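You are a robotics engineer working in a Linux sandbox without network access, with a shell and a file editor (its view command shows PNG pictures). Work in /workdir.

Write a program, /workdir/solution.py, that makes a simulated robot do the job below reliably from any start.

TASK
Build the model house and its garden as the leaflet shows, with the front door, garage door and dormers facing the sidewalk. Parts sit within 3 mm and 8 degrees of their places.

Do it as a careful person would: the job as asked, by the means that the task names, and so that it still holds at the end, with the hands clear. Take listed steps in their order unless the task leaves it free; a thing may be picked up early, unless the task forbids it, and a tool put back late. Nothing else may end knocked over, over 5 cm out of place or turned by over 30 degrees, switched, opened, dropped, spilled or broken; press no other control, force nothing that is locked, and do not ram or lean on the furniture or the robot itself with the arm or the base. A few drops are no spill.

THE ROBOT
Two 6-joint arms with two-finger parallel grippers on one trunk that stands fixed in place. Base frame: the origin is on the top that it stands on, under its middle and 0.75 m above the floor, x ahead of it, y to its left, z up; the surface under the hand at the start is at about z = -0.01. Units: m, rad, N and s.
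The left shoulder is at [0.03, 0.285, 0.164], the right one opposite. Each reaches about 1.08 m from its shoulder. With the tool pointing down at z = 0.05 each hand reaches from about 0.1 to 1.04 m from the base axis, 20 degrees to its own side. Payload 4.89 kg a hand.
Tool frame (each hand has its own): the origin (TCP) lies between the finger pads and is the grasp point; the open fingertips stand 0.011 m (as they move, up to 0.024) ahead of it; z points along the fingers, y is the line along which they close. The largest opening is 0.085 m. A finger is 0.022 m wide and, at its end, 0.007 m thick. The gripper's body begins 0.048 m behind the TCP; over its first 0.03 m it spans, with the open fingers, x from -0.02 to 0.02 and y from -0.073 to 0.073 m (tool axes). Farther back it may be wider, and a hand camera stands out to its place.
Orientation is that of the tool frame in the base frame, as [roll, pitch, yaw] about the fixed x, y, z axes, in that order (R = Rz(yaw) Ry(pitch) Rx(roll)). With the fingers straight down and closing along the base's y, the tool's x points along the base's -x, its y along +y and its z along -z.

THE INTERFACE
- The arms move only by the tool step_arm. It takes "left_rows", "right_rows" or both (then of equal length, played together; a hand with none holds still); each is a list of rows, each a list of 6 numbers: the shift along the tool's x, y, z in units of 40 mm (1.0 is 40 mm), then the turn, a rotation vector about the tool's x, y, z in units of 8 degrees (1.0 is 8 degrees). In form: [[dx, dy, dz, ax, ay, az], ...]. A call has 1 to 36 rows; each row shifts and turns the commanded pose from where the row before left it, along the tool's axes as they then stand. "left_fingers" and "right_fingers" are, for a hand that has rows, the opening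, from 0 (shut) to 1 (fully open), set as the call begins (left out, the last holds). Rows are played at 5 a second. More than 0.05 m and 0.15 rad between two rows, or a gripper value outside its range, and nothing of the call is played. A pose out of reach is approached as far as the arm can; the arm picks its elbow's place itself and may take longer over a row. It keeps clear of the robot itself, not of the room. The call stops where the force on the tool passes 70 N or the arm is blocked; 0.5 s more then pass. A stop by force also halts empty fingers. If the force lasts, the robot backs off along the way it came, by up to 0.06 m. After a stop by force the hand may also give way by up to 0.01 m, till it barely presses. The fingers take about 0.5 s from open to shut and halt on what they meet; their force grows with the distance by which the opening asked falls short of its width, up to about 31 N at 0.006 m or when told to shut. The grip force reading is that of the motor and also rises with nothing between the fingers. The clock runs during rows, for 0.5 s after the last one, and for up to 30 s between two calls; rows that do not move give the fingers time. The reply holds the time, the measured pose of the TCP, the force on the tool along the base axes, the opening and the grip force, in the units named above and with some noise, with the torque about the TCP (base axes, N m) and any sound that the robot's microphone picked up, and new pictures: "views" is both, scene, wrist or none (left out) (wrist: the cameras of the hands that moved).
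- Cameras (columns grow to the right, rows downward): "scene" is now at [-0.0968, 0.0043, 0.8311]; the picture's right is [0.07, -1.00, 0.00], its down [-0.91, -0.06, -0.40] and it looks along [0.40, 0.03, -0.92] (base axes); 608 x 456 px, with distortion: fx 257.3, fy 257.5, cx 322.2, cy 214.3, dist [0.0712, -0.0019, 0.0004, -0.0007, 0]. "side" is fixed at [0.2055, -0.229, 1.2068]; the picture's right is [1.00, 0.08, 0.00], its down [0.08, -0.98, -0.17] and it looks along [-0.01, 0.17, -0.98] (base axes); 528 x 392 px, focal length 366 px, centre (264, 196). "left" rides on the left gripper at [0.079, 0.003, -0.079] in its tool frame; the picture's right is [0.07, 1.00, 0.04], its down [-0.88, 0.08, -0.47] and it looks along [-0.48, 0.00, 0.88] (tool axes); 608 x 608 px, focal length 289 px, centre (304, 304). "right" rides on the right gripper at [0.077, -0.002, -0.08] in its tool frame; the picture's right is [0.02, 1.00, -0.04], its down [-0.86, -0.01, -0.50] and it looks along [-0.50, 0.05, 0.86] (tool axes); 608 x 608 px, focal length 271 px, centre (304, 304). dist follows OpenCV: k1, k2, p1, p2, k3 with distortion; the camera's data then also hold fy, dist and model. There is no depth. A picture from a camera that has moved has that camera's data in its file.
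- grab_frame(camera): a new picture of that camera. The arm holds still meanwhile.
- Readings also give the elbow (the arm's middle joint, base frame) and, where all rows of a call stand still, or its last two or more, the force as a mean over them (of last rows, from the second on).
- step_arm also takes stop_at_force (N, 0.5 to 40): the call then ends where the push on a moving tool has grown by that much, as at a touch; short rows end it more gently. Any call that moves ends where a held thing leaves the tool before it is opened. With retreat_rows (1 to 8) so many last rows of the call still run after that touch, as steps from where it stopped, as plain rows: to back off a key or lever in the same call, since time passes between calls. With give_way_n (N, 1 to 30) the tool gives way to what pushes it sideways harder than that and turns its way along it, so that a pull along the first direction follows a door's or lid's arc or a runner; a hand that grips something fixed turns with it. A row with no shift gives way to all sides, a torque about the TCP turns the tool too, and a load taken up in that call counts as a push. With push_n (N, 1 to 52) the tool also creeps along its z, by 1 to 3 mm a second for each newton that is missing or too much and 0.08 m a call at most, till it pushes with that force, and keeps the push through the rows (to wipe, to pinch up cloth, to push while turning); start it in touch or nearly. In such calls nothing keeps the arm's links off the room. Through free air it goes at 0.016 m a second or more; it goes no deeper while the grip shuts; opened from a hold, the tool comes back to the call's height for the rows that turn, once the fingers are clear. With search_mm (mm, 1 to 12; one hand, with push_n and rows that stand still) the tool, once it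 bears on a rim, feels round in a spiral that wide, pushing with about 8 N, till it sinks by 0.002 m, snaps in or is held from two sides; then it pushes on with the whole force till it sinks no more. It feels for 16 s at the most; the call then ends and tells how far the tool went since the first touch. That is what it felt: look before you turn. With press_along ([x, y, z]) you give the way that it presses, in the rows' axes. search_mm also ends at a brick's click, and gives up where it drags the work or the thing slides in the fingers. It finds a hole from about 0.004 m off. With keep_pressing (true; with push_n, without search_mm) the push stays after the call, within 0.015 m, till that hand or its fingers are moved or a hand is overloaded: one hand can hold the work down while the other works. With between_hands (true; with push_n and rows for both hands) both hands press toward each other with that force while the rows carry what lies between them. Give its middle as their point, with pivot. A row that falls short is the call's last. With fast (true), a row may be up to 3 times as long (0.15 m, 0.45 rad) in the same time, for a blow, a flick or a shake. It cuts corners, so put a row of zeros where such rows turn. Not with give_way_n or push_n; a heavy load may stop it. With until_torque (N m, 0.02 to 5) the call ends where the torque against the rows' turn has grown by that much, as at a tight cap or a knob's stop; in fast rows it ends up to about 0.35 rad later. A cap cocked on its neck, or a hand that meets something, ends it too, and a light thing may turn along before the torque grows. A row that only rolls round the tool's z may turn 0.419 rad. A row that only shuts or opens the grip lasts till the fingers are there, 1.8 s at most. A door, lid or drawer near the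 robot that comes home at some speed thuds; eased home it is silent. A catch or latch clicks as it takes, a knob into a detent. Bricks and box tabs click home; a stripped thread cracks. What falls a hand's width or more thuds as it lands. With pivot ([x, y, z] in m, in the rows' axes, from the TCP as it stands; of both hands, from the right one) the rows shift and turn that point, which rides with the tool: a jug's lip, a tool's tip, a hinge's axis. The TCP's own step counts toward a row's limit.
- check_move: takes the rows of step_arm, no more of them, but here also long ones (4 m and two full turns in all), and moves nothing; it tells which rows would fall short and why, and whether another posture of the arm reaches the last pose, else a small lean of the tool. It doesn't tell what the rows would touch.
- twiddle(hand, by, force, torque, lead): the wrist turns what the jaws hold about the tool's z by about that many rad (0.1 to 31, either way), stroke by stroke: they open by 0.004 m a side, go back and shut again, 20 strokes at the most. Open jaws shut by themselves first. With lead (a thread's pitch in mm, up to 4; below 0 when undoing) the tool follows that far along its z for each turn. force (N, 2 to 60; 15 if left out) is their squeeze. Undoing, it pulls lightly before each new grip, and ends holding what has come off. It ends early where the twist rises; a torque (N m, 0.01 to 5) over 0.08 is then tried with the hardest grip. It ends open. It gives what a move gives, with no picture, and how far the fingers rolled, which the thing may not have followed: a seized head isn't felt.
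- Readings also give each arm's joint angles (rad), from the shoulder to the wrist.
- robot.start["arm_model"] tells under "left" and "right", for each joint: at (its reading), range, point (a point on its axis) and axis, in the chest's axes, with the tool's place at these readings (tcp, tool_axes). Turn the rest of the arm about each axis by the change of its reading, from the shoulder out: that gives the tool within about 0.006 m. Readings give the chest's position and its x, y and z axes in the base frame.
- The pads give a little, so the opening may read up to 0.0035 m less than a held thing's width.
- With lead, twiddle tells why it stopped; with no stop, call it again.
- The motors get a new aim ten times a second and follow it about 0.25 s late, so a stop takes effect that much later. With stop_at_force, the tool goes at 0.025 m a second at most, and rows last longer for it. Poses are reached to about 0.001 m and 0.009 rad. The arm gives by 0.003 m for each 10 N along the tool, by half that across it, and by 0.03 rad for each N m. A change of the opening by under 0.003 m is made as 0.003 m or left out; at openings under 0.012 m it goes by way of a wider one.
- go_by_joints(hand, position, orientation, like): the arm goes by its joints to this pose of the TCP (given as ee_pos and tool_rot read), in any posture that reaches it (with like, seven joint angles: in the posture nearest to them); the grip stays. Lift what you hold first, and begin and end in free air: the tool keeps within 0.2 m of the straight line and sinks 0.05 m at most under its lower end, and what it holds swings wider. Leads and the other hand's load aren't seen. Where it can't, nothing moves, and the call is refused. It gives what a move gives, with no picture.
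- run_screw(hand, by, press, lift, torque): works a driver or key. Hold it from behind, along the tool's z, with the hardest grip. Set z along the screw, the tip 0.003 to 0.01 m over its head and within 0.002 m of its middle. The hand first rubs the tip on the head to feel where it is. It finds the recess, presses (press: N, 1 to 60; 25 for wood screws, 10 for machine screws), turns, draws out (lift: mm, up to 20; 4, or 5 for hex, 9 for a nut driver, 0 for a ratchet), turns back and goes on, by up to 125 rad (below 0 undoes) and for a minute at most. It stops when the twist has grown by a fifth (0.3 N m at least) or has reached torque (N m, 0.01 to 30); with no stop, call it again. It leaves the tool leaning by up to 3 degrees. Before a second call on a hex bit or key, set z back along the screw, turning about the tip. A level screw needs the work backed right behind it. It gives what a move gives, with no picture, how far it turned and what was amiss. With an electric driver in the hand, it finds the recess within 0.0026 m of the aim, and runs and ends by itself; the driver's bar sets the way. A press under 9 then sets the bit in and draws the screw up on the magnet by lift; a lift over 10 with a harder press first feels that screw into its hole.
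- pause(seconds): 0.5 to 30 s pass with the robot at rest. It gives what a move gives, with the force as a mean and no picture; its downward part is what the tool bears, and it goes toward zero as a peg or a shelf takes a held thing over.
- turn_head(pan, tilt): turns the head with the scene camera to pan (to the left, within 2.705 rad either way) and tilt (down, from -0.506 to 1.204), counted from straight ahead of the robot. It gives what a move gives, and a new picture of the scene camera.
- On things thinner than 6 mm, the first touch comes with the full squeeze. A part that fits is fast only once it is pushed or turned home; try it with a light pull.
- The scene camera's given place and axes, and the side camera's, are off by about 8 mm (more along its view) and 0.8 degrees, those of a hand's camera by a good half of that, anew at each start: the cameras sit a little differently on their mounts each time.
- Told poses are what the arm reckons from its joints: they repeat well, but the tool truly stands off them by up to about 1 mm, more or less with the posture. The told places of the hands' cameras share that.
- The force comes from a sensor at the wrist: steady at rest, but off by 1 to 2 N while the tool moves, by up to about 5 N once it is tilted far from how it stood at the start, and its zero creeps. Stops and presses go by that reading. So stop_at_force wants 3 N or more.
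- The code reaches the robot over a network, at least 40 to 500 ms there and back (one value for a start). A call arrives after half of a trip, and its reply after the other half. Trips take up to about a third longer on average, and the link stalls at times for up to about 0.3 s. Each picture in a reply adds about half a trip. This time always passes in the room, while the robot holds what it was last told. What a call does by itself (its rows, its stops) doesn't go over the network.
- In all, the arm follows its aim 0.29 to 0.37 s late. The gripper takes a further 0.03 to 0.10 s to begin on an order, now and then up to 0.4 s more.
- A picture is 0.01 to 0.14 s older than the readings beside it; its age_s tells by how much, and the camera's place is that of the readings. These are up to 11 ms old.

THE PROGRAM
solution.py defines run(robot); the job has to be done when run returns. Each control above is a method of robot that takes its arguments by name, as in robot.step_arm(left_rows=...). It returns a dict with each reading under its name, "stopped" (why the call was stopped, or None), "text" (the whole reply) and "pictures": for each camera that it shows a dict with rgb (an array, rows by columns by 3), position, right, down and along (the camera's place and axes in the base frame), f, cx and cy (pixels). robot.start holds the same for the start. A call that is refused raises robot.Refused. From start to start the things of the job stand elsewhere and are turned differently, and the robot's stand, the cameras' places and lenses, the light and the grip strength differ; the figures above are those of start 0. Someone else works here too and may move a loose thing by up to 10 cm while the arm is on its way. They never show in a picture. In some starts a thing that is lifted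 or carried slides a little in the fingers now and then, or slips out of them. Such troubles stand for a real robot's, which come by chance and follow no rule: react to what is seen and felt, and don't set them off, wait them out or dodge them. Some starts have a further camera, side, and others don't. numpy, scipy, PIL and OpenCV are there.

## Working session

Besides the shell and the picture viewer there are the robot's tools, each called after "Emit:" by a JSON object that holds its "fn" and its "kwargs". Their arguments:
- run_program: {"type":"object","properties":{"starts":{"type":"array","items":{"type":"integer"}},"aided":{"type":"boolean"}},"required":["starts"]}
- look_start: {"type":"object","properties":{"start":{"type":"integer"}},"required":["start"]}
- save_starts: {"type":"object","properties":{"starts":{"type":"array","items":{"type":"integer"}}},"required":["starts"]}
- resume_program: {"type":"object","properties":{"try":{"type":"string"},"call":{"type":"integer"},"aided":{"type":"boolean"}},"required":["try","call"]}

Start 0 reads:
time: 0.0
left_ee_pos: [0.5322, 0.1768, 0.26]
left_tool_rot: [3.141, 0.0, -3.142]
left_force: [0.0, 0.0, 0.0]
left_wrist_torque: [0.0, 0.0, 0.0]
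left_width: 0.0852
left_grip_force: 0.0
left_joint angles: [0.22, 0.075, 0.0, 1.716, 1.791, 1.571, 0.22]
left_elbow: [0.09, 0.4061, 0.5881]
right_ee_pos: [0.5809, -0.4435, 0.3271]
right_tool_rot: [3.141, 0.002, -3.141]
right_force: [0.0, 0.0, 0.0]
right_wrist_torque: [0.0, 0.0, 0.0]
right_width: 0.0852
right_grip_force: 0.0
right_joint angles: [-0.305, 0.028, 0.0, 1.592, 1.623, 1.571, -0.304]
right_elbow: [0.0741, -0.4169, 0.589]
chest position: [0.0, -0.0, 0.164]
chest axes: [[1.0, 0.0, 0.0], [0.0, 1.0, 0.0], [0.0, 0.0, 1.0]]
head pan, tilt: [0.068, 1.157]
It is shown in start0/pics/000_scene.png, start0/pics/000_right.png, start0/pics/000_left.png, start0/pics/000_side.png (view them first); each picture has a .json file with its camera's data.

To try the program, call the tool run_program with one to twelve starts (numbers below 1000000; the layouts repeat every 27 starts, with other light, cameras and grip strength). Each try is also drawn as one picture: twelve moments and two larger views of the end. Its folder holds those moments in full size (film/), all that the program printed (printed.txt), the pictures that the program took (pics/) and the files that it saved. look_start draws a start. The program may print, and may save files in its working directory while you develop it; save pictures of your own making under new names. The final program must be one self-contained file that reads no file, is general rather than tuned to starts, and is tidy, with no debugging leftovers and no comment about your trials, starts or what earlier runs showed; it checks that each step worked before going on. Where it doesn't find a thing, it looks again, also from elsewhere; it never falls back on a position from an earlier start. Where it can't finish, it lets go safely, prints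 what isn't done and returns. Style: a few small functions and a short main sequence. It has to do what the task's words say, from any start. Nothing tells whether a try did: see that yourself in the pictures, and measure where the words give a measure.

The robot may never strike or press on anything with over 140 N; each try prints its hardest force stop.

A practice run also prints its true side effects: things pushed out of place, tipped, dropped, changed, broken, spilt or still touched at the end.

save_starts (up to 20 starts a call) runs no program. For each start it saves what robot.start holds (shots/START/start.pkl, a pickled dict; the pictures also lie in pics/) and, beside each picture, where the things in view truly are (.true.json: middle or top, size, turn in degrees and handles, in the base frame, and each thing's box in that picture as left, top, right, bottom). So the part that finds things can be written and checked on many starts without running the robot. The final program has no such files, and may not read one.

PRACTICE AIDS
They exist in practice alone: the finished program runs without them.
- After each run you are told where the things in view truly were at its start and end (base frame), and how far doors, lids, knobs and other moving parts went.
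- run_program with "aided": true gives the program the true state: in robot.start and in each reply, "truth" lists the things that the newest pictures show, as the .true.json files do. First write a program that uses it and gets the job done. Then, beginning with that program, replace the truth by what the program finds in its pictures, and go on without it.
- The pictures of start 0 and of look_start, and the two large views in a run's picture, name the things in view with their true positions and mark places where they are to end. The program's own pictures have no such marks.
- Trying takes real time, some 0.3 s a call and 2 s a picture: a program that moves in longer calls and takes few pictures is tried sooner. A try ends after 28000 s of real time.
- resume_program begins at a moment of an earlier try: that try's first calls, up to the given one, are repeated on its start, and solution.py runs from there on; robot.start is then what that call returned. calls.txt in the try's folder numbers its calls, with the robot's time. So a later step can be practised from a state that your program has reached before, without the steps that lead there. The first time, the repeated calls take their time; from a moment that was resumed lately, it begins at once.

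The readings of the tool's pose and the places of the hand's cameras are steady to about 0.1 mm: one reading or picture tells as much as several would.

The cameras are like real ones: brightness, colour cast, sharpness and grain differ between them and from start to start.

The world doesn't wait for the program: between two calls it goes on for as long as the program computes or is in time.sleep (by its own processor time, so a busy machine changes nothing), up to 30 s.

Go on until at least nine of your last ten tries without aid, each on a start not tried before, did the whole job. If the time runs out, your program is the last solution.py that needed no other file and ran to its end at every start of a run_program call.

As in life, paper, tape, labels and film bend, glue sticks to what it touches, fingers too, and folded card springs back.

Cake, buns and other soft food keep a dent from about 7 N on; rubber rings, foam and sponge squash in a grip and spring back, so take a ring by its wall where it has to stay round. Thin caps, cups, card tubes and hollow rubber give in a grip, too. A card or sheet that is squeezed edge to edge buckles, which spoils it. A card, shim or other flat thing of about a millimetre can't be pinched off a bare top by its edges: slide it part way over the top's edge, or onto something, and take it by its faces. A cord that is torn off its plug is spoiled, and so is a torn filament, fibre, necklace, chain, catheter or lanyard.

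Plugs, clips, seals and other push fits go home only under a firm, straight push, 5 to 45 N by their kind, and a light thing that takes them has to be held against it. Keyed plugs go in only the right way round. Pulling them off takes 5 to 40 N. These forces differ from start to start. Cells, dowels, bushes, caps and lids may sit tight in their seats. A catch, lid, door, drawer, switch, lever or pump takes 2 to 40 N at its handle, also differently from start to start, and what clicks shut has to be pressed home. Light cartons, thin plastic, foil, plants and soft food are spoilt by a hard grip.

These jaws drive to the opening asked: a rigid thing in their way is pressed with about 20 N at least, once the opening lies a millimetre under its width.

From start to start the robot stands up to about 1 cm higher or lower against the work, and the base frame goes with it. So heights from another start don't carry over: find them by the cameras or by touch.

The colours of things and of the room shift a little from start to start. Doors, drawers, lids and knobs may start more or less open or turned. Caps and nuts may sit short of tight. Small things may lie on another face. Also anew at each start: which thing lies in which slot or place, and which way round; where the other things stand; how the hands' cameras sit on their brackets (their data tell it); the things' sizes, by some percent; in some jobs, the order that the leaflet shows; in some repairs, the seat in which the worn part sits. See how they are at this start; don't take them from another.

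```bash
cd /workdir && ls -laR . | head -50 && cat start0/pics/*.json; nproc; free -g; python3 -V; python3 -c "import cv2, scipy, numpy; print(cv2.__version__, scipy.__version__, numpy.__version__)"; pip list 2>/dev/null
```

```text
.:
total 16
drwxr-xr-x  4 agent agent 4096 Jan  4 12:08 .
drwxr-xr-x 22 root  root  4096 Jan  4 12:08 ..
drwxr-xr-x  2 agent agent 4096 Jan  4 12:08 pics
drwxr-xr-x  3 agent agent 4096 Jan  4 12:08 start0

./pics:
total 8
drwxr-xr-x 2 agent agent 4096 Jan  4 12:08 .
drwxr-xr-x 4 agent agent 4096 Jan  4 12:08 ..

./start0:
total 12
drwxr-xr-x 3 agent agent 4096 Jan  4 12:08 .
drwxr-xr-x 4 agent agent 4096 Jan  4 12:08 ..
drwxr-xr-x 2 agent agent 4096 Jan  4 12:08 pics

./start0/pics:
total 1600
drwxr-xr-x 2 agent agent   4096 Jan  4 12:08 .
drwxr-xr-x 3 agent agent   4096 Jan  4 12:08 ..
-rw-r--r-- 1 agent agent    199 Jan  1  1970 000_left.json
-rw-r--r-- 1 agent agent 459220 Jan  1  1970 000_left.png
-rw-r--r-- 1 agent agent    198 Jan  1  1970 000_right.json
-rw-r--r-- 1 agent agent 442214 Jan  1  1970 000_right.png
-rw-r--r-- 1 agent agent    278 Jan  1  1970 000_scene.json
-rw-r--r-- 1 agent agent 424206 Jan  1  1970 000_scene.png
-rw-r--r-- 1 agent agent    195 Jan  1  1970 000_side.json
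-rw-r--r-- 1 agent agent 278819 Jan  1  1970 000_side.png
{"position": [0.4541, 0.181, 0.3386], "right": [-0.0684, 0.9968, -0.0427], "down": [0.8768, 0.0804, 0.4743], "along": [0.4761, -0.0051, -0.8794], "f": 289.3, "cx": 304.0, "cy": 304.0, "age_s": 0.127}{"position": [0.5039, -0.4455, 0.4081], "right": [-0.0189, 0.9988, 0.0443], "down": [0.8637, -0.006, 0.504], "along": [0.5037, 0.0477, -0.8626], "f": 271.1, "cx": 304.0, "cy": 304.0, "age_s": 0.109}{"position": [-0.0968, 0.0043, 0.8311], "right": [0.0684, -0.9977, 0.0], "down": [-0.9134, -0.0627, -0.4023], "along": [0.4013, 0.0275, -0.9155], "f": 257.3, "cx": 322.2, "cy": 214.3, "fy": 257.5, "dist": [0.0712, -0.0019, 0.0004, -0.0007, 0], "model": "radial", "age_s": 0.122}{"position": [0.2055, -0.229, 1.2068], "right": [0.9971, 0.0768, 0.0], "down": [0.0756, -0.982, -0.1732], "along": [-0.0133, 0.1727, -0.9849], "f": 365.9, "cx": 264.0, "cy": 196.0, "age_s": 0.12}2
               total        used        free      shared  buff/cache   available
Mem:               3           0           3           0           0           3
Swap:              0           0           0
Python 3.13.15
4.12.0 1.16.1 2.3.5
```

View /workdir/start0/pics/000_scene.png

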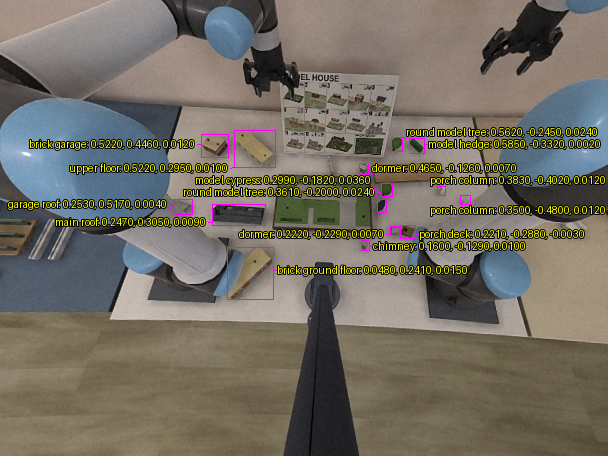

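View /workdir/start0/pics/000_right.png

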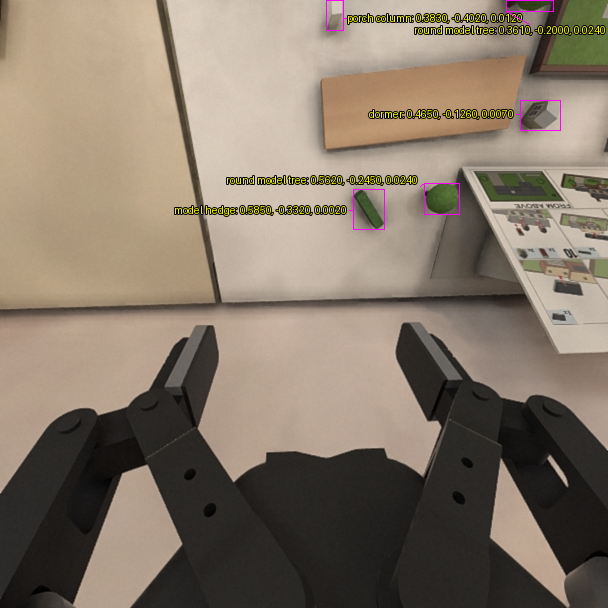

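View /workdir/start0/pics/000_left.png

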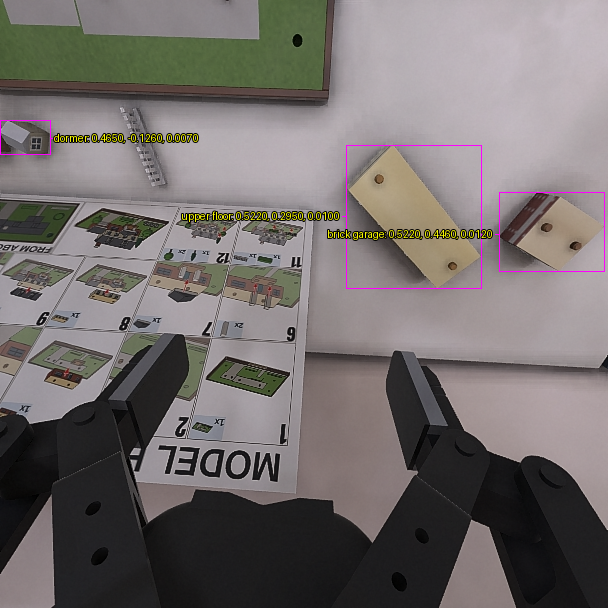

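View /workdir/start0/pics/000_side.png

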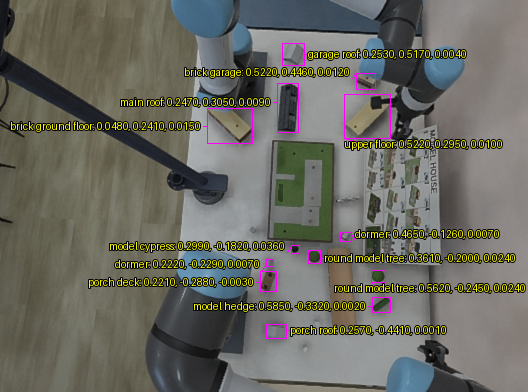

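Emit:
{"fn": "save_starts", "kwargs": {"starts": [0,1,2,3,4,5,6,7,8,9,10,11,12,13,14,15,16,17,18,19]}}

```text
shots/0: start.pkl, pics/000_scene.true.json, pics/000_right.true.json, pics/000_left.true.json, pics/000_side.true.json
shots/1: start.pkl, pics/000_scene.true.json, pics/000_right.true.json, pics/000_left.true.json, pics/000_side.true.json
shots/2: start.pkl, pics/000_scene.true.json, pics/000_right.true.json, pics/000_left.true.json, pics/000_side.true.json
shots/3: start.pkl, pics/000_scene.true.json, pics/000_right.true.json, pics/000_left.true.json, pics/000_side.true.json
shots/4: start.pkl, pics/000_scene.true.json, pics/000_right.true.json, pics/000_left.true.json, pics/000_side.true.json
shots/5: start.pkl, pics/000_scene.true.json, pics/000_right.true.json, pics/000_left.true.json, pics/000_side.true.json
shots/6: start.pkl, pics/000_scene.true.json, pics/000_right.true.json, pics/000_left.true.json, pics/000_side.true.json
shots/7: start.pkl, pics/000_scene.true.json, pics/000_right.true.json, pics/000_left.true.json, pics/000_side.true.json
shots/8: start.pkl, pics/000_scene.true.json, pics/000_right.true.json, pics/000_left.true.json, pics/000_side.true.json
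shots/9: start.pkl, pics/000_scene.true.json, pics/000_right.true.json, pics/000_left.true.json, pics/000_side.true.json
shots/10: start.pkl, pics/000_scene.true.json, pics/000_right.true.json, pics/000_left.true.json, pics/000_side.true.json
shots/11: start.pkl, pics/000_scene.true.json, pics/000_right.true.json, pics/000_left.true.json, pics/000_side.true.json
shots/12: start.pkl, pics/000_scene.true.json, pics/000_right.true.json, pics/000_left.true.json, pics/000_side.true.json
shots/13: start.pkl, pics/000_scene.true.json, pics/000_right.true.json, pics/000_left.true.json, pics/000_side.true.json
shots/14: start.pkl, pics/000_scene.true.json, pics/000_right.true.json, pics/000_left.true.json, pics/000_side.true.json
shots/15: start.pkl, pics/000_scene.true.json, pics/000_right.true.json, pics/000_left.true.json, pics/000_side.true.json
shots/16: start.pkl, pics/000_scene.true.json, pics/000_right.true.json, pics/000_left.true.json, pics/000_side.true.json
shots/17: start.pkl, pics/000_scene.true.json, pics/000_right.true.json, pics/000_left.true.json, pics/000_side.true.json
shots/18: start.pkl, pics/000_scene.true.json, pics/000_right.true.json, pics/000_left.true.json, pics/000_side.true.json
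shots/19: start.pkl, pics/000_scene.true.json, pics/000_right.true.json, pics/000_left.true.json, pics/000_side.true.json
```

```bash
cd /workdir && ls -R shots | head -40; cat shots/0/pics/*scene*.true.json
```

```text
shots:
0
1
10
11
12
13
14
15
16
17
18
19
2
3
4
5
6
7
8
9

shots/0:
pics
start.pkl

shots/0/pics:
000_left.json
000_left.png
000_left.true.json
000_right.json
000_right.png
000_right.true.json
000_scene.json
000_scene.png
000_scene.true.json
000_side.json
000_side.png
000_side.true.json

{"time_s": 0.0, "things": [{"name": "brick ground floor", "centre": [0.048, 0.241, 0.015], "size": [0.158, 0.057, 0.049], "yaw": 140.0, "tilt": 0, "foot_top_z": [-0.01, 0.039], "box": [227, 247, 273, 299]}, {"name": "upper floor", "centre": [0.522, 0.295, 0.01], "size": [0.158, 0.057, 0.04], "yaw": 49.0, "tilt": 0, "foot_top_z": [-0.01, 0.031], "box": [234, 130, 275, 167]}, {"name": "main roof", "centre": [0.247, 0.305, 0.009], "size": [0.165, 0.062, 0.038], "yaw": 90.0, "tilt": 0, "foot_top_z": [-0.01, 0.028], "box": [212, 204, 265, 225]}, {"name": "dormer", "centre": [0.465, -0.126, 0.007], "size": [0.023, 0.021, 0.034], "yaw": -26.0, "tilt": 0, "foot_top_z": [-0.01, 0.024], "box": [359, 163, 368, 174]}, {"name": "dormer", "centre": [0.222, -0.229, 0.007], "size": [0.023, 0.021, 0.034], "yaw": -176.0, "tilt": 0, "foot_top_z": [-0.01, 0.024], "box": [390, 226, 399, 235]}, {"name": "chimney", "centre": [0.16, -0.129, 0.01], "size": [0.017, 0.017, 0.039], "yaw": 148.0, "tilt": 0, "foot_top_z": [-0.01, 0.029], "box": [361, 240, 369, 250]}, {"name": "brick garage", "centre": [0.522, 0.446, 0.012], "size": [0.063, 0.057, 0.042], "yaw": 66.0, "tilt": 0, "foot_top_z": [-0.01, 0.033], "box": [201, 134, 228, 157]}, {"name": "garage roof", "centre": [0.253, 0.517, 0.004], "size":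 [0.063, 0.061, 0.027], "yaw": -107.0, "tilt": 0, "foot_top_z": [-0.01, 0.018], "box": [173, 199, 192, 214]}, {"name": "porch deck", "centre": [0.221, -0.288, -0.003], "size": [0.059, 0.032, 0.014], "yaw": -108.0, "tilt": 0, "foot_top_z": [-0.01, 0.004], "box": [400, 225, 415, 238]}, {"name": "porch roof", "centre": [0.257, -0.441, 0.001], "size": [0.059, 0.032, 0.021], "yaw": 174.0, "tilt": 0, "foot_top_z": [-0.01, 0.012]}, {"name": "porch column", "centre": [0.35, -0.48, 0.012], "size": [0.012, 0.012, 0.042], "yaw": -49.0, "tilt": 0, "foot_top_z": [-0.01, 0.033], "box": [460, 195, 470, 204]}, {"name": "porch column", "centre": [0.383, -0.402, 0.012], "size": [0.012, 0.012, 0.042], "yaw": 7.0, "tilt": 0, "foot_top_z": [-0.01, 0.033], "box": [437, 186, 445, 195]}, {"name": "round model tree", "centre": [0.361, -0.2, 0.024], "size": [0.038, 0.038, 0.068], "yaw": -34.0, "tilt": 0, "foot_top_z": [-0.01, 0.058], "box": [381, 183, 392, 196]}, {"name": "round model tree", "centre": [0.562, -0.245, 0.024], "size": [0.038, 0.038, 0.068], "yaw": -120.0, "tilt": 0, "foot_top_z": [-0.01, 0.058], "box": [391, 137, 402, 151]}, {"name": "model cypress", "centre": [0.299, -0.182, 0.036], "size": [0.023, 0.023, 0.091], "yaw": 148.0, "tilt": 0, "foot_top_z": [-0.01, 0.081], "box": [377, 199, 386, 212]}, {"name": "model hedge", "centre": [0.585, -0.332, 0.002], "size": [0.059, 0.015, 0.022], "yaw": 39.0, "tilt": 0, "foot_top_z": [-0.01, 0.013], "box": [409, 138, 424, 153]}]}
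```

Emit:
{"fn": "save_starts", "kwargs": {"starts": [20,21,22,23,24,25,26,27,28,29,30,31,54,55,56,81]}}

```text
shots/20: start.pkl, pics/000_scene.true.json, pics/000_right.true.json, pics/000_left.true.json, pics/000_side.true.json
shots/21: start.pkl, pics/000_scene.true.json, pics/000_right.true.json, pics/000_left.true.json, pics/000_side.true.json
shots/22: start.pkl, pics/000_scene.true.json, pics/000_right.true.json, pics/000_left.true.json, pics/000_side.true.json
shots/23: start.pkl, pics/000_scene.true.json, pics/000_right.true.json, pics/000_left.true.json, pics/000_side.true.json
shots/24: start.pkl, pics/000_scene.true.json, pics/000_right.true.json, pics/000_left.true.json, pics/000_side.true.json
shots/25: start.pkl, pics/000_scene.true.json, pics/000_right.true.json, pics/000_left.true.json, pics/000_side.true.json
shots/26: start.pkl, pics/000_scene.true.json, pics/000_right.true.json, pics/000_left.true.json, pics/000_side.true.json
shots/27: start.pkl, pics/000_scene.true.json, pics/000_right.true.json, pics/000_left.true.json, pics/000_side.true.json
shots/28: start.pkl, pics/000_scene.true.json, pics/000_right.true.json, pics/000_left.true.json, pics/000_side.true.json
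shots/29: start.pkl, pics/000_scene.true.json, pics/000_right.true.json, pics/000_left.true.json, pics/000_side.true.json
shots/30: start.pkl, pics/000_scene.true.json, pics/000_right.true.json, pics/000_left.true.json, pics/000_side.true.json
shots/31: start.pkl, pics/000_scene.true.json, pics/000_right.true.json, pics/000_left.true.json, pics/000_side.true.json
shots/54: start.pkl, pics/000_scene.true.json, pics/000_right.true.json, pics/000_left.true.json, pics/000_side.true.json
shots/55: start.pkl, pics/000_scene.true.json, pics/000_right.true.json, pics/000_left.true.json, pics/000_side.true.json
shots/56: start.pkl, pics/000_scene.true.json, pics/000_right.true.json, pics/000_left.true.json, pics/000_side.true.json
shots/81: start.pkl, pics/000_scene.true.json, pics/000_right.true.json, pics/000_left.true.json, pics/000_side.true.json
```

```bash
cd /workdir && python3 -c "
import pickle, json, glob, numpy as np
s=pickle.load(open('shots/0/start.pkl','rb'))
for k,v in s.items():
    if k=='pictures':
        for c,p in v.items(): print(c,{a:(b if a!='rgb' else b.shape) for a,b in p.items()})
    else: print(k,repr(v))
for f in sorted(glob.glob('shots/0/pics/*.true.json')):
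    print(f)
    d=json.load(open(f))
    print({k:v for k,v in d.items() if k!='things'})
    for t in d['things']: print('  ',t)
"
```

```text
stopped None
text 'time: 0.0\nleft_ee_pos: [0.5322, 0.1768, 0.26]\nleft_tool_rot: [3.141, 0.0, -3.142]\nleft_force: [0.0, 0.0, 0.0]\nleft_wrist_torque: [0.0, 0.0, 0.0]\nleft_width: 0.0852\nleft_grip_force: 0.0\nleft_joint angles: [0.22, 0.075, 0.0, 1.716, 1.791, 1.571, 0.22]\nleft_elbow: [0.09, 0.4061, 0.5881]\nright_ee_pos: [0.5809, -0.4435, 0.3271]\nright_tool_rot: [3.141, 0.002, -3.141]\nright_force: [0.0, 0.0, 0.0]\nright_wrist_torque: [0.0, 0.0, 0.0]\nright_width: 0.0852\nright_grip_force: 0.0\nright_joint angles: [-0.305, 0.028, 0.0, 1.592, 1.623, 1.571, -0.304]\nright_elbow: [0.0741, -0.4169, 0.589]\nchest position: [0.0, -0.0, 0.164]\nchest axes: [[1.0, 0.0, 0.0], [0.0, 1.0, 0.0], [0.0, 0.0, 1.0]]\nhead pan, tilt: [0.068, 1.157]'
time 0.0
left_ee_pos [0.5322, 0.1768, 0.26]
left_tool_rot [3.141, 0.0, -3.142]
left_force [0.0, 0.0, 0.0]
left_wrist_torque [0.0, 0.0, 0.0]
left_width 0.0852
left_grip_force 0.0
left_joint angles [0.22, 0.075, 0.0, 1.716, 1.791, 1.571, 0.22]
left_elbow [0.09, 0.4061, 0.5881]
right_ee_pos [0.5809, -0.4435, 0.3271]
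right_tool_rot [3.141, 0.002, -3.141]
right_force [0.0, 0.0, 0.0]
right_wrist_torque [0.0, 0.0, 0.0]
right_width 0.0852
right_grip_force 0.0
right_joint angles [-0.305, 0.028, 0.0, 1.592, 1.623, 1.571, -0.304]
right_elbow [0.0741, -0.4169, 0.589]
chest position [0.0, -0.0, 0.164]
chest axes [[1.0, 0.0, 0.0], [0.0, 1.0, 0.0], [0.0, 0.0, 1.0]]
head pan, tilt [0.068, 1.157]
scene {'position': array([-0.0968,  0.0043,  0.8311]), 'right': array([ 0.0684, -0.9977,  0.    ]), 'down': array([-0.9134, -0.0627, -0.4023]), 'along': array([ 0.4013,  0.0275, -0.9155]), 'f': 257.3, 'cx': 322.2, 'cy': 214.3, 'fy': 257.5, 'dist': array([ 0.0712, -0.0019,  0.0004, -0.0007,  0.    ]), 'model': 'radial', 'age_s': 0.122, 'rgb': (456, 608, 3)}
right {'position': array([ 0.5039, -0.4455,  0.4081]), 'right': array([-0.0189,  0.9988,  0.0443]), 'down': array([ 0.8637, -0.006 ,  0.504 ]), 'along': array([ 0.5037,  0.0477, -0.8626]), 'f': 271.1, 'cx': 304.0, 'cy': 304.0, 'age_s': 0.109, 'rgb': (608, 608, 3)}
left {'position': array([0.4541, 0.181 , 0.3386]), 'right': array([-0.0684,  0.9968, -0.0427]), 'down': array([0.8768, 0.0804, 0.4743]), 'along': array([ 0.4761, -0.0051, -0.8794]), 'f': 289.3, 'cx': 304.0, 'cy': 304.0, 'age_s': 0.127, 'rgb': (608, 608, 3)}
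side {'position': array([ 0.2055, -0.229 ,  1.2068]), 'right': array([0.9971, 0.0768, 0.    ]), 'down': array([ 0.0756, -0.982 , -0.1732]), 'along': array([-0.0133,  0.1727, -0.9849]), 'f': 365.9, 'cx': 264.0, 'cy': 196.0, 'age_s': 0.12, 'rgb': (392, 528, 3)}
arm_model {'left': {'at': [0.22026, 0.07505, 0.0, 1.71636, 1.79106, 1.57027, 0.22078], 'range': [[-2.96706, 2.96706], [-1.65806, 1.95477], [0.0, 0.0], [0.03491, 2.86234], [-1.15192, 4.76475], [-2.96706, 2.96706], [-3.05433, 3.05433]], 'point': [[0.06, 0.42, 0.0], [0.0298, 0.2853, 0.0], [0.0298, 0.2853, 0.0], [0.0895, 0.4062, 0.4238], [0.4628, 0.3226, 0.3381], [0.435, 0.1987, 0.3381], [0.5326, 0.1768, 0.2381]], 'axis': [[0.0, 0.0, -1.0], [0.2186, 0.9758, 0.0], [0.0, 0.0, 0.0], [0.2186, 0.9758, 0.0], [-0.2186, -0.9758, 0.0], [0.9758, -0.2186, -0.0002], [0.0003, 0.0005, 1.0]], 'slides': [False, False, False, False, False, False, False], 'tcp': [0.5325, 0.1767, 0.0961], 'tool_axes': [[-1.0, -0.0004, 0.0003], [-0.0004, 1.0, -0.0005], [-0.0003, -0.0005, -1.0]]}, 'right': {'at': [-0.30473, 0.02862, 0.0, 1.59244, 1.62263, 1.57115, -0.30439], 'range': [[-2.96706, 2.96706], [-1.65806, 1.95477], [0.0, 0.0], [0.03491, 2.86234], [-1.15192, 4.76475], [-2.96706, 2.96706], [-3.05433, 3.05433]], 'point': [[0.06, -0.42, 0.0], [0.1014, -0.2884, 0.0], [0.1014, -0.2884, 0.0], [0.0737, -0.417, 0.4249], [0.4471, -0.5344, 0.4052], [0.4852, -0.4133, 0.4052], [0.5808, -0.4434, 0.3054]], 'axis': [[0.0, 0.0, 1.0], [0.3, 0.9539, 0.0], [0.0, 0.0, 0.0], [0.3, 0.9539, 0.0], [-0.3, -0.9539, 0.0], [-0.9539, 0.3, -0.0017], [0.0015, -0.0009, -1.0]], 'slides': [False, False, False, False, False, False, False], 'tcp': [0.581, -0.4435, 0.1634], 'tool_axes': [[-1.0, 0.0003, -0.0015], [0.0003, 1.0, -0.0009], [0.0015, -0.0009, -1.0]]}}
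shots/0/pics/000_left.true.json
{'time_s': 0.0}
   {'name': 'brick ground floor', 'centre': [0.048, 0.241, 0.015], 'size': [0.158, 0.057, 0.049], 'yaw': 140.0, 'tilt': 0, 'foot_top_z': [-0.01, 0.039]}
   {'name': 'upper floor', 'centre': [0.522, 0.295, 0.01], 'size': [0.158, 0.057, 0.04], 'yaw': 49.0, 'tilt': 0, 'foot_top_z': [-0.01, 0.031], 'box': [346, 145, 481, 288]}
   {'name': 'main roof', 'centre': [0.247, 0.305, 0.009], 'size': [0.165, 0.062, 0.038], 'yaw': 90.0, 'tilt': 0, 'foot_top_z': [-0.01, 0.028]}
   {'name': 'dormer', 'centre': [0.465, -0.126, 0.007], 'size': [0.023, 0.021, 0.034], 'yaw': -26.0, 'tilt': 0, 'foot_top_z': [-0.01, 0.024], 'box': [0, 120, 50, 154]}
   {'name': 'dormer', 'centre': [0.222, -0.229, 0.007], 'size': [0.023, 0.021, 0.034], 'yaw': -176.0, 'tilt': 0, 'foot_top_z': [-0.01, 0.024]}
   {'name': 'chimney', 'centre': [0.16, -0.129, 0.01], 'size': [0.017, 0.017, 0.039], 'yaw': 148.0, 'tilt': 0, 'foot_top_z': [-0.01, 0.029]}
   {'name': 'brick garage', 'centre': [0.522, 0.446, 0.012], 'size': [0.063, 0.057, 0.042], 'yaw': 66.0, 'tilt': 0, 'foot_top_z': [-0.01, 0.033], 'box': [499, 192, 604, 271]}
   {'name': 'garage roof', 'centre': [0.253, 0.517, 0.004], 'size': [0.063, 0.061, 0.027], 'yaw': -107.0, 'tilt': 0, 'foot_top_z': [-0.01, 0.018]}
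   {'name': 'porch deck', 'centre': [0.221, -0.288, -0.003], 'size': [0.059, 0.032, 0.014], 'yaw': -108.0, 'tilt': 0, 'foot_top_z': [-0.01, 0.004]}
   {'name': 'porch roof', 'centre': [0.257, -0.441, 0.001], 'size': [0.059, 0.032, 0.021], 'yaw': 174.0, 'tilt': 0, 'foot_top_z': [-0.01, 0.012]}
   {'name': 'porch column', 'centre': [0.35, -0.48, 0.012], 'size': [0.012, 0.012, 0.042], 'yaw': -49.0, 'tilt': 0, 'foot_top_z': [-0.01, 0.033]}
   {'name': 'porch column', 'centre': [0.383, -0.402, 0.012], 'size': [0.012, 0.012, 0.042], 'yaw': 7.0, 'tilt': 0, 'foot_top_z': [-0.01, 0.033]}
   {'name': 'round model tree', 'centre': [0.361, -0.2, 0.024], 'size': [0.038, 0.038, 0.068], 'yaw': -34.0, 'tilt': 0, 'foot_top_z': [-0.01, 0.058]}
   {'name': 'round model tree', 'centre': [0.562, -0.245, 0.024], 'size': [0.038, 0.038, 0.068], 'yaw': -120.0, 'tilt': 0, 'foot_top_z': [-0.01, 0.058]}
   {'name': 'model cypress', 'centre': [0.299, -0.182, 0.036], 'size': [0.023, 0.023, 0.091], 'yaw': 148.0, 'tilt': 0, 'foot_top_z': [-0.01, 0.081]}
   {'name': 'model hedge', 'centre': [0.585, -0.332, 0.002], 'size': [0.059, 0.015, 0.022], 'yaw': 39.0, 'tilt': 0, 'foot_top_z': [-0.01, 0.013]}
shots/0/pics/000_right.true.json
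{'time_s': 0.0}
   {'name': 'brick ground floor', 'centre': [0.048, 0.241, 0.015], 'size': [0.158, 0.057, 0.049], 'yaw': 140.0, 'tilt': 0, 'foot_top_z': [-0.01, 0.039]}
   {'name': 'upper floor', 'centre': [0.522, 0.295, 0.01], 'size': [0.158, 0.057, 0.04], 'yaw': 49.0, 'tilt': 0, 'foot_top_z': [-0.01, 0.031]}
   {'name': 'main roof', 'centre': [0.247, 0.305, 0.009], 'size': [0.165, 0.062, 0.038], 'yaw': 90.0, 'tilt': 0, 'foot_top_z': [-0.01, 0.028]}
   {'name': 'dormer', 'centre': [0.465, -0.126, 0.007], 'size': [0.023, 0.021, 0.034], 'yaw': -26.0, 'tilt': 0, 'foot_top_z': [-0.01, 0.024], 'box': [520, 100, 560, 130]}
   {'name': 'dormer', 'centre': [0.222, -0.229, 0.007], 'size': [0.023, 0.021, 0.034], 'yaw': -176.0, 'tilt': 0, 'foot_top_z': [-0.01, 0.024]}
   {'name': 'chimney', 'centre': [0.16, -0.129, 0.01], 'size': [0.017, 0.017, 0.039], 'yaw': 148.0, 'tilt': 0, 'foot_top_z': [-0.01, 0.029]}
   {'name': 'brick garage', 'centre': [0.522, 0.446, 0.012], 'size': [0.063, 0.057, 0.042], 'yaw': 66.0, 'tilt': 0, 'foot_top_z': [-0.01, 0.033]}
   {'name': 'garage roof', 'centre': [0.253, 0.517, 0.004], 'size': [0.063, 0.061, 0.027], 'yaw': -107.0, 'tilt': 0, 'foot_top_z': [-0.01, 0.018]}
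   {'name': 'porch deck', 'centre': [0.221, -0.288, -0.003], 'size': [0.059, 0.032, 0.014], 'yaw': -108.0, 'tilt': 0, 'foot_top_z': [-0.01, 0.004]}
   {'name': 'porch roof', 'centre': [0.257, -0.441, 0.001], 'size': [0.059, 0.032, 0.021], 'yaw': 174.0, 'tilt': 0, 'foot_top_z': [-0.01, 0.012]}
   {'name': 'porch column', 'centre': [0.35, -0.48, 0.012], 'size': [0.012, 0.012, 0.042], 'yaw': -49.0, 'tilt': 0, 'foot_top_z': [-0.01, 0.033]}
   {'name': 'porch column', 'centre': [0.383, -0.402, 0.012], 'size': [0.012, 0.012, 0.042], 'yaw': 7.0, 'tilt': 0, 'foot_top_z': [-0.01, 0.033], 'box': [326, 0, 343, 30]}
   {'name': 'round model tree', 'centre': [0.361, -0.2, 0.024], 'size': [0.038, 0.038, 0.068], 'yaw': -34.0, 'tilt': 0, 'foot_top_z': [-0.01, 0.058], 'box': [506, 0, 553, 11]}
   {'name': 'round model tree', 'centre': [0.562, -0.245, 0.024], 'size': [0.038, 0.038, 0.068], 'yaw': -120.0, 'tilt': 0, 'foot_top_z': [-0.01, 0.058], 'box': [424, 183, 459, 214]}
   {'name': 'model cypress', 'centre': [0.299, -0.182, 0.036], 'size': [0.023, 0.023, 0.091], 'yaw': 148.0, 'tilt': 0, 'foot_top_z': [-0.01, 0.081]}
   {'name': 'model hedge', 'centre': [0.585, -0.332, 0.002], 'size': [0.059, 0.015, 0.022], 'yaw': 39.0, 'tilt': 0, 'foot_top_z': [-0.01, 0.013], 'box': [353, 189, 384, 229]}
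shots/0/pics/000_scene.true.json
{'time_s': 0.0}
   {'name': 'brick ground floor', 'centre': [0.048, 0.241, 0.015], 'size': [0.158, 0.057, 0.049], 'yaw': 140.0, 'tilt': 0, 'foot_top_z': [-0.01, 0.039], 'box': [227, 247, 273, 299]}
   {'name': 'upper floor', 'centre': [0.522, 0.295, 0.01], 'size': [0.158, 0.057, 0.04], 'yaw': 49.0, 'tilt': 0, 'foot_top_z': [-0.01, 0.031], 'box': [234, 130, 275, 167]}
   {'name': 'main roof', 'centre': [0.247, 0.305, 0.009], 'size': [0.165, 0.062, 0.038], 'yaw': 90.0, 'tilt': 0, 'foot_top_z': [-0.01, 0.028], 'box': [212, 204, 265, 225]}
   {'name': 'dormer', 'centre': [0.465, -0.126, 0.007], 'size': [0.023, 0.021, 0.034], 'yaw': -26.0, 'tilt': 0, 'foot_top_z': [-0.01, 0.024], 'box': [359, 163, 368, 174]}
   {'name': 'dormer', 'centre': [0.222, -0.229, 0.007], 'size': [0.023, 0.021, 0.034], 'yaw': -176.0, 'tilt': 0, 'foot_top_z': [-0.01, 0.024], 'box': [390, 226, 399, 235]}
   {'name': 'chimney', 'centre': [0.16, -0.129, 0.01], 'size': [0.017, 0.017, 0.039], 'yaw': 148.0, 'tilt': 0, 'foot_top_z': [-0.01, 0.029], 'box': [361, 240, 369, 250]}
   {'name': 'brick garage', 'centre': [0.522, 0.446, 0.012], 'size': [0.063, 0.057, 0.042], 'yaw': 66.0, 'tilt': 0, 'foot_top_z': [-0.01, 0.033], 'box': [201, 134, 228, 157]}
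   {'name': 'garage roof', 'centre': [0.253, 0.517, 0.004], 'size': [0.063, 0.061, 0.027], 'yaw': -107.0, 'tilt': 0, 'foot_top_z': [-0.01, 0.018], 'box': [173, 199, 192, 214]}
   {'name': 'porch deck', 'centre': [0.221, -0.288, -0.003], 'size': [0.059, 0.032, 0.014], 'yaw': -108.0, 'tilt': 0, 'foot_top_z': [-0.01, 0.004], 'box': [400, 225, 415, 238]}
   {'name': 'porch roof', 'centre': [0.257, -0.441, 0.001], 'size': [0.059, 0.032, 0.021], 'yaw': 174.0, 'tilt': 0, 'foot_top_z': [-0.01, 0.012]}
   {'name': 'porch column', 'centre': [0.35, -0.48, 0.012], 'size': [0.012, 0.012, 0.042], 'yaw': -49.0, 'tilt': 0, 'foot_top_z': [-0.01, 0.033], 'box': [460, 195, 470, 204]}
   {'name': 'porch column', 'centre': [0.383, -0.402, 0.012], 'size': [0.012, 0.012, 0.042], 'yaw': 7.0, 'tilt': 0, 'foot_top_z': [-0.01, 0.033], 'box': [437, 186, 445, 195]}
   {'name': 'round model tree', 'centre': [0.361, -0.2, 0.024], 'size': [0.038, 0.038, 0.068], 'yaw': -34.0, 'tilt': 0, 'foot_top_z': [-0.01, 0.058], 'box': [381, 183, 392, 196]}
   {'name': 'round model tree', 'centre': [0.562, -0.245, 0.024], 'size': [0.038, 0.038, 0.068], 'yaw': -120.0, 'tilt': 0, 'foot_top_z': [-0.01, 0.058], 'box': [391, 137, 402, 151]}
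   {'name': 'model cypress', 'centre': [0.299, -0.182, 0.036], 'size': [0.023, 0.023, 0.091], 'yaw': 148.0, 'tilt': 0, 'foot_top_z': [-0.01, 0.081], 'box': [377, 199, 386, 212]}
   {'name': 'model hedge', 'centre': [0.585, -0.332, 0.002], 'size': [0.059, 0.015, 0.022], 'yaw': 39.0, 'tilt': 0, 'foot_top_z': [-0.01, 0.013], 'box': [409, 138, 424, 153]}
shots/0/pics/000_side.true.json
{'time_s': 0.0}
   {'name': 'brick ground floor', 'centre': [0.048, 0.241, 0.015], 'size': [0.158, 0.057, 0.049], 'yaw': 140.0, 'tilt': 0, 'foot_top_z': [-0.01, 0.039], 'box': [207, 108, 252, 143]}
   {'name': 'upper floor', 'centre': [0.522, 0.295, 0.01], 'size': [0.158, 0.057, 0.04], 'yaw': 49.0, 'tilt': 0, 'foot_top_z': [-0.01, 0.031], 'box': [344, 94, 390, 138]}
   {'name': 'main roof', 'centre': [0.247, 0.305, 0.009], 'size': [0.165, 0.062, 0.038], 'yaw': 90.0, 'tilt': 0, 'foot_top_z': [-0.01, 0.028], 'box': [277, 83, 298, 132]}
   {'name': 'dormer', 'centre': [0.465, -0.126, 0.007], 'size': [0.023, 0.021, 0.034], 'yaw': -26.0, 'tilt': 0, 'foot_top_z': [-0.01, 0.024], 'box': [340, 232, 351, 241]}
   {'name': 'dormer', 'centre': [0.222, -0.229, 0.007], 'size': [0.023, 0.021, 0.034], 'yaw': -176.0, 'tilt': 0, 'foot_top_z': [-0.01, 0.024], 'box': [266, 259, 273, 266]}
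   {'name': 'chimney', 'centre': [0.16, -0.129, 0.01], 'size': [0.017, 0.017, 0.039], 'yaw': 148.0, 'tilt': 0, 'foot_top_z': [-0.01, 0.029]}
   {'name': 'brick garage', 'centre': [0.522, 0.446, 0.012], 'size': [0.063, 0.057, 0.042], 'yaw': 66.0, 'tilt': 0, 'foot_top_z': [-0.01, 0.033], 'box': [356, 73, 375, 89]}
   {'name': 'garage roof', 'centre': [0.253, 0.517, 0.004], 'size': [0.063, 0.061, 0.027], 'yaw': -107.0, 'tilt': 0, 'foot_top_z': [-0.01, 0.018], 'box': [282, 43, 304, 65]}
   {'name': 'porch deck', 'centre': [0.221, -0.288, -0.003], 'size': [0.059, 0.032, 0.014], 'yaw': -108.0, 'tilt': 0, 'foot_top_z': [-0.01, 0.004], 'box': [260, 271, 276, 291]}
   {'name': 'porch roof', 'centre': [0.257, -0.441, 0.001], 'size': [0.059, 0.032, 0.021], 'yaw': 174.0, 'tilt': 0, 'foot_top_z': [-0.01, 0.012], 'box': [266, 324, 286, 338]}
   {'name': 'porch column', 'centre': [0.35, -0.48, 0.012], 'size': [0.012, 0.012, 0.042], 'yaw': -49.0, 'tilt': 0, 'foot_top_z': [-0.01, 0.033]}
   {'name': 'porch column', 'centre': [0.383, -0.402, 0.012], 'size': [0.012, 0.012, 0.042], 'yaw': 7.0, 'tilt': 0, 'foot_top_z': [-0.01, 0.033]}
   {'name': 'round model tree', 'centre': [0.361, -0.2, 0.024], 'size': [0.038, 0.038, 0.068], 'yaw': -34.0, 'tilt': 0, 'foot_top_z': [-0.01, 0.058], 'box': [308, 250, 320, 263]}
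   {'name': 'round model tree', 'centre': [0.562, -0.245, 0.024], 'size': [0.038, 0.038, 0.068], 'yaw': -120.0, 'tilt': 0, 'foot_top_z': [-0.01, 0.058], 'box': [371, 270, 385, 282]}
   {'name': 'model cypress', 'centre': [0.299, -0.182, 0.036], 'size': [0.023, 0.023, 0.091], 'yaw': 148.0, 'tilt': 0, 'foot_top_z': [-0.01, 0.081], 'box': [291, 245, 299, 253]}
   {'name': 'model hedge', 'centre': [0.585, -0.332, 0.002], 'size': [0.059, 0.015, 0.022], 'yaw': 39.0, 'tilt': 0, 'foot_top_z': [-0.01, 0.013], 'box': [372, 297, 390, 312]}
```

```bash
cd /workdir && mkdir -p dev view && cat > dev/tab.py <<'EOF'
import json, glob, numpy as np, os, collections
def things(s):
    out={}
    for f in sorted(glob.glob(f'shots/{s}/pics/*.true.json')):
        for t in json.load(open(f))['things']:
            out[(t['name'],tuple(t['centre']))]=t
    return list(out.values())
if __name__=='__main__':
    S=sorted(int(x) for x in os.listdir('shots'))
    by=collections.defaultdict(list)
    for s in S:
        T=things(s)
        print(s,len(T), 'side' if os.path.exists(f'shots/{s}/pics/000_side.png') else '', [ (t['size'],t['foot_top_z']) for t in T if t['name']=='brick ground floor'], [(t['name'],t['tilt']) for t in T if t['tilt']])
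        for t in T: by[t['name']].append(t)
    for n,L in by.items():
        c=np.array([t['centre'] for t in L]); z=np.array([t['size'] for t in L])
        print(n,len(L),c.min(0),c.max(0),z.min(0),z.max(0))
EOF
python3 dev/tab.py
python3 -c "
from PIL import Image
import os
for k,g in enumerate([range(0,9),range(9,18),range(18,27)]):
    W=Image.new('RGB',(3*640,3*400))
    for i,s in enumerate(g):
        im=Image.open(f'shots/{s}/pics/000_scene.png').crop((100,60,540,335)).resize((640,400),Image.LANCZOS)
        W.paste(im,((i%3)*640,(i//3)*400))
    W.save(f'view/scenes{k}.png')
"
```

```text
0 16 side [([0.158, 0.057, 0.049], [-0.01, 0.039])] []
1 16 side [([0.148, 0.053, 0.045], [-0.002, 0.044])] []
2 16 side [([0.139, 0.05, 0.043], [-0.006, 0.037])] []
3 16 side [([0.144, 0.052, 0.044], [-0.008, 0.036])] []
4 16 side [([0.147, 0.053, 0.045], [0.0, 0.045])] []
5 16 side [([0.15, 0.054, 0.046], [-0.002, 0.044])] []
6 16 side [([0.139, 0.05, 0.043], [-0.009, 0.034])] []
7 16 side [([0.146, 0.052, 0.045], [-0.006, 0.039])] []
8 16 side [([0.153, 0.055, 0.047], [-0.004, 0.043])] []
9 16 side [([0.146, 0.052, 0.045], [-0.004, 0.041])] []
10 16 side [([0.149, 0.054, 0.046], [-0.007, 0.039])] []
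11 16 side [([0.149, 0.054, 0.046], [0.0, 0.045])] []
12 16 side [([0.141, 0.051, 0.043], [-0.006, 0.037])] []
13 16 side [([0.157, 0.056, 0.048], [-0.008, 0.04])] []
14 16 side [([0.157, 0.057, 0.048], [-0.001, 0.047])] []
15 16 side [([0.155, 0.056, 0.048], [-0.002, 0.046])] []
16 16 side [([0.162, 0.058, 0.05], [-0.008, 0.042])] []
17 16 side [([0.156, 0.056, 0.048], [-0.002, 0.046])] []
18 16 side [([0.142, 0.051, 0.044], [-0.006, 0.037])] []
19 16 side [([0.141, 0.051, 0.043], [-0.008, 0.035])] []
20 16 side [([0.156, 0.056, 0.048], [-0.006, 0.042])] []
21 16 side [([0.14, 0.05, 0.043], [-0.003, 0.04])] []
22 16 side [([0.14, 0.05, 0.043], [-0.006, 0.037])] []
23 16 side [([0.157, 0.057, 0.048], [-0.007, 0.041])] []
24 16 side [([0.138, 0.05, 0.042], [-0.004, 0.039])] []
25 16 side [([0.161, 0.058, 0.049], [0.0, 0.049])] []
26 16 side [([0.161, 0.058, 0.049], [-0.002, 0.048])] []
27 16 side [([0.158, 0.057, 0.049], [-0.01, 0.039])] []
28 16 side [([0.148, 0.053, 0.045], [-0.002, 0.044])] []
29 16 side [([0.139, 0.05, 0.043], [-0.006, 0.037])] []
30 16 side [([0.144, 0.052, 0.044], [-0.008, 0.036])] []
31 16 side [([0.147, 0.053, 0.045], [0.0, 0.045])] []
54 16 side [([0.158, 0.057, 0.049], [-0.01, 0.039])] []
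55 16 side [([0.148, 0.053, 0.045], [-0.002, 0.044])] []
56 16 side [([0.139, 0.05, 0.043], [-0.006, 0.037])] []
81 16 side [([0.158, 0.057, 0.049], [-0.01, 0.039])] []
brick ground floor 36 [0.031 0.16  0.013] [0.534 0.508 0.024] [0.138 0.05  0.042] [0.162 0.058 0.05 ]
upper floor 36 [0.    0.127 0.009] [0.642 0.362 0.02 ] [0.138 0.05  0.035] [0.162 0.058 0.041]
main roof 36 [0.087 0.081 0.008] [0.646 0.486 0.019] [0.144 0.054 0.033] [0.169 0.064 0.039]
dormer 72 [ 0.118 -0.514  0.006] [0.55  0.053 0.017] [0.02  0.018 0.03 ] [0.024 0.022 0.035]
chimney 35 [ 0.074 -0.403  0.008] [ 0.524 -0.071  0.019] [0.015 0.015 0.034] [0.017 0.017 0.04 ]
brick garage 36 [ 0.229 -0.564  0.01 ] [0.626 0.536 0.021] [0.055 0.05  0.037] [0.065 0.058 0.043]
garage roof 36 [ 0.038 -0.417  0.003] [0.672 0.584 0.014] [0.055 0.054 0.024] [0.065 0.063 0.028]
porch deck 36 [ 0.077 -0.606 -0.003] [0.654 0.116 0.007] [0.052 0.028 0.012] [0.061 0.032 0.014]
porch roof 36 [ 0.08  -0.565  0.001] [0.632 0.528 0.01 ] [0.052 0.028 0.018] [0.061 0.032 0.022]
porch column 72 [ 0.071 -0.566  0.01 ] [0.617 0.314 0.021] [0.01  0.01  0.037] [0.012 0.012 0.043]
round model tree 72 [ 0.092 -0.56   0.021] [0.683 0.499 0.034] [0.033 0.033 0.059] [0.039 0.039 0.069]
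model cypress 36 [ 0.017 -0.585  0.031] [0.623 0.02  0.046] [0.02  0.02  0.079] [0.024 0.024 0.093]
model hedge 36 [ 0.06  -0.477  0.001] [0.703 0.533 0.011] [0.052 0.013 0.019] [0.061 0.015 0.023]
picket fence 1 [ 0.648 -0.435  0.005] [ 0.648 -0.435  0.005] [0.076 0.011 0.025] [0.076 0.011 0.025]
```

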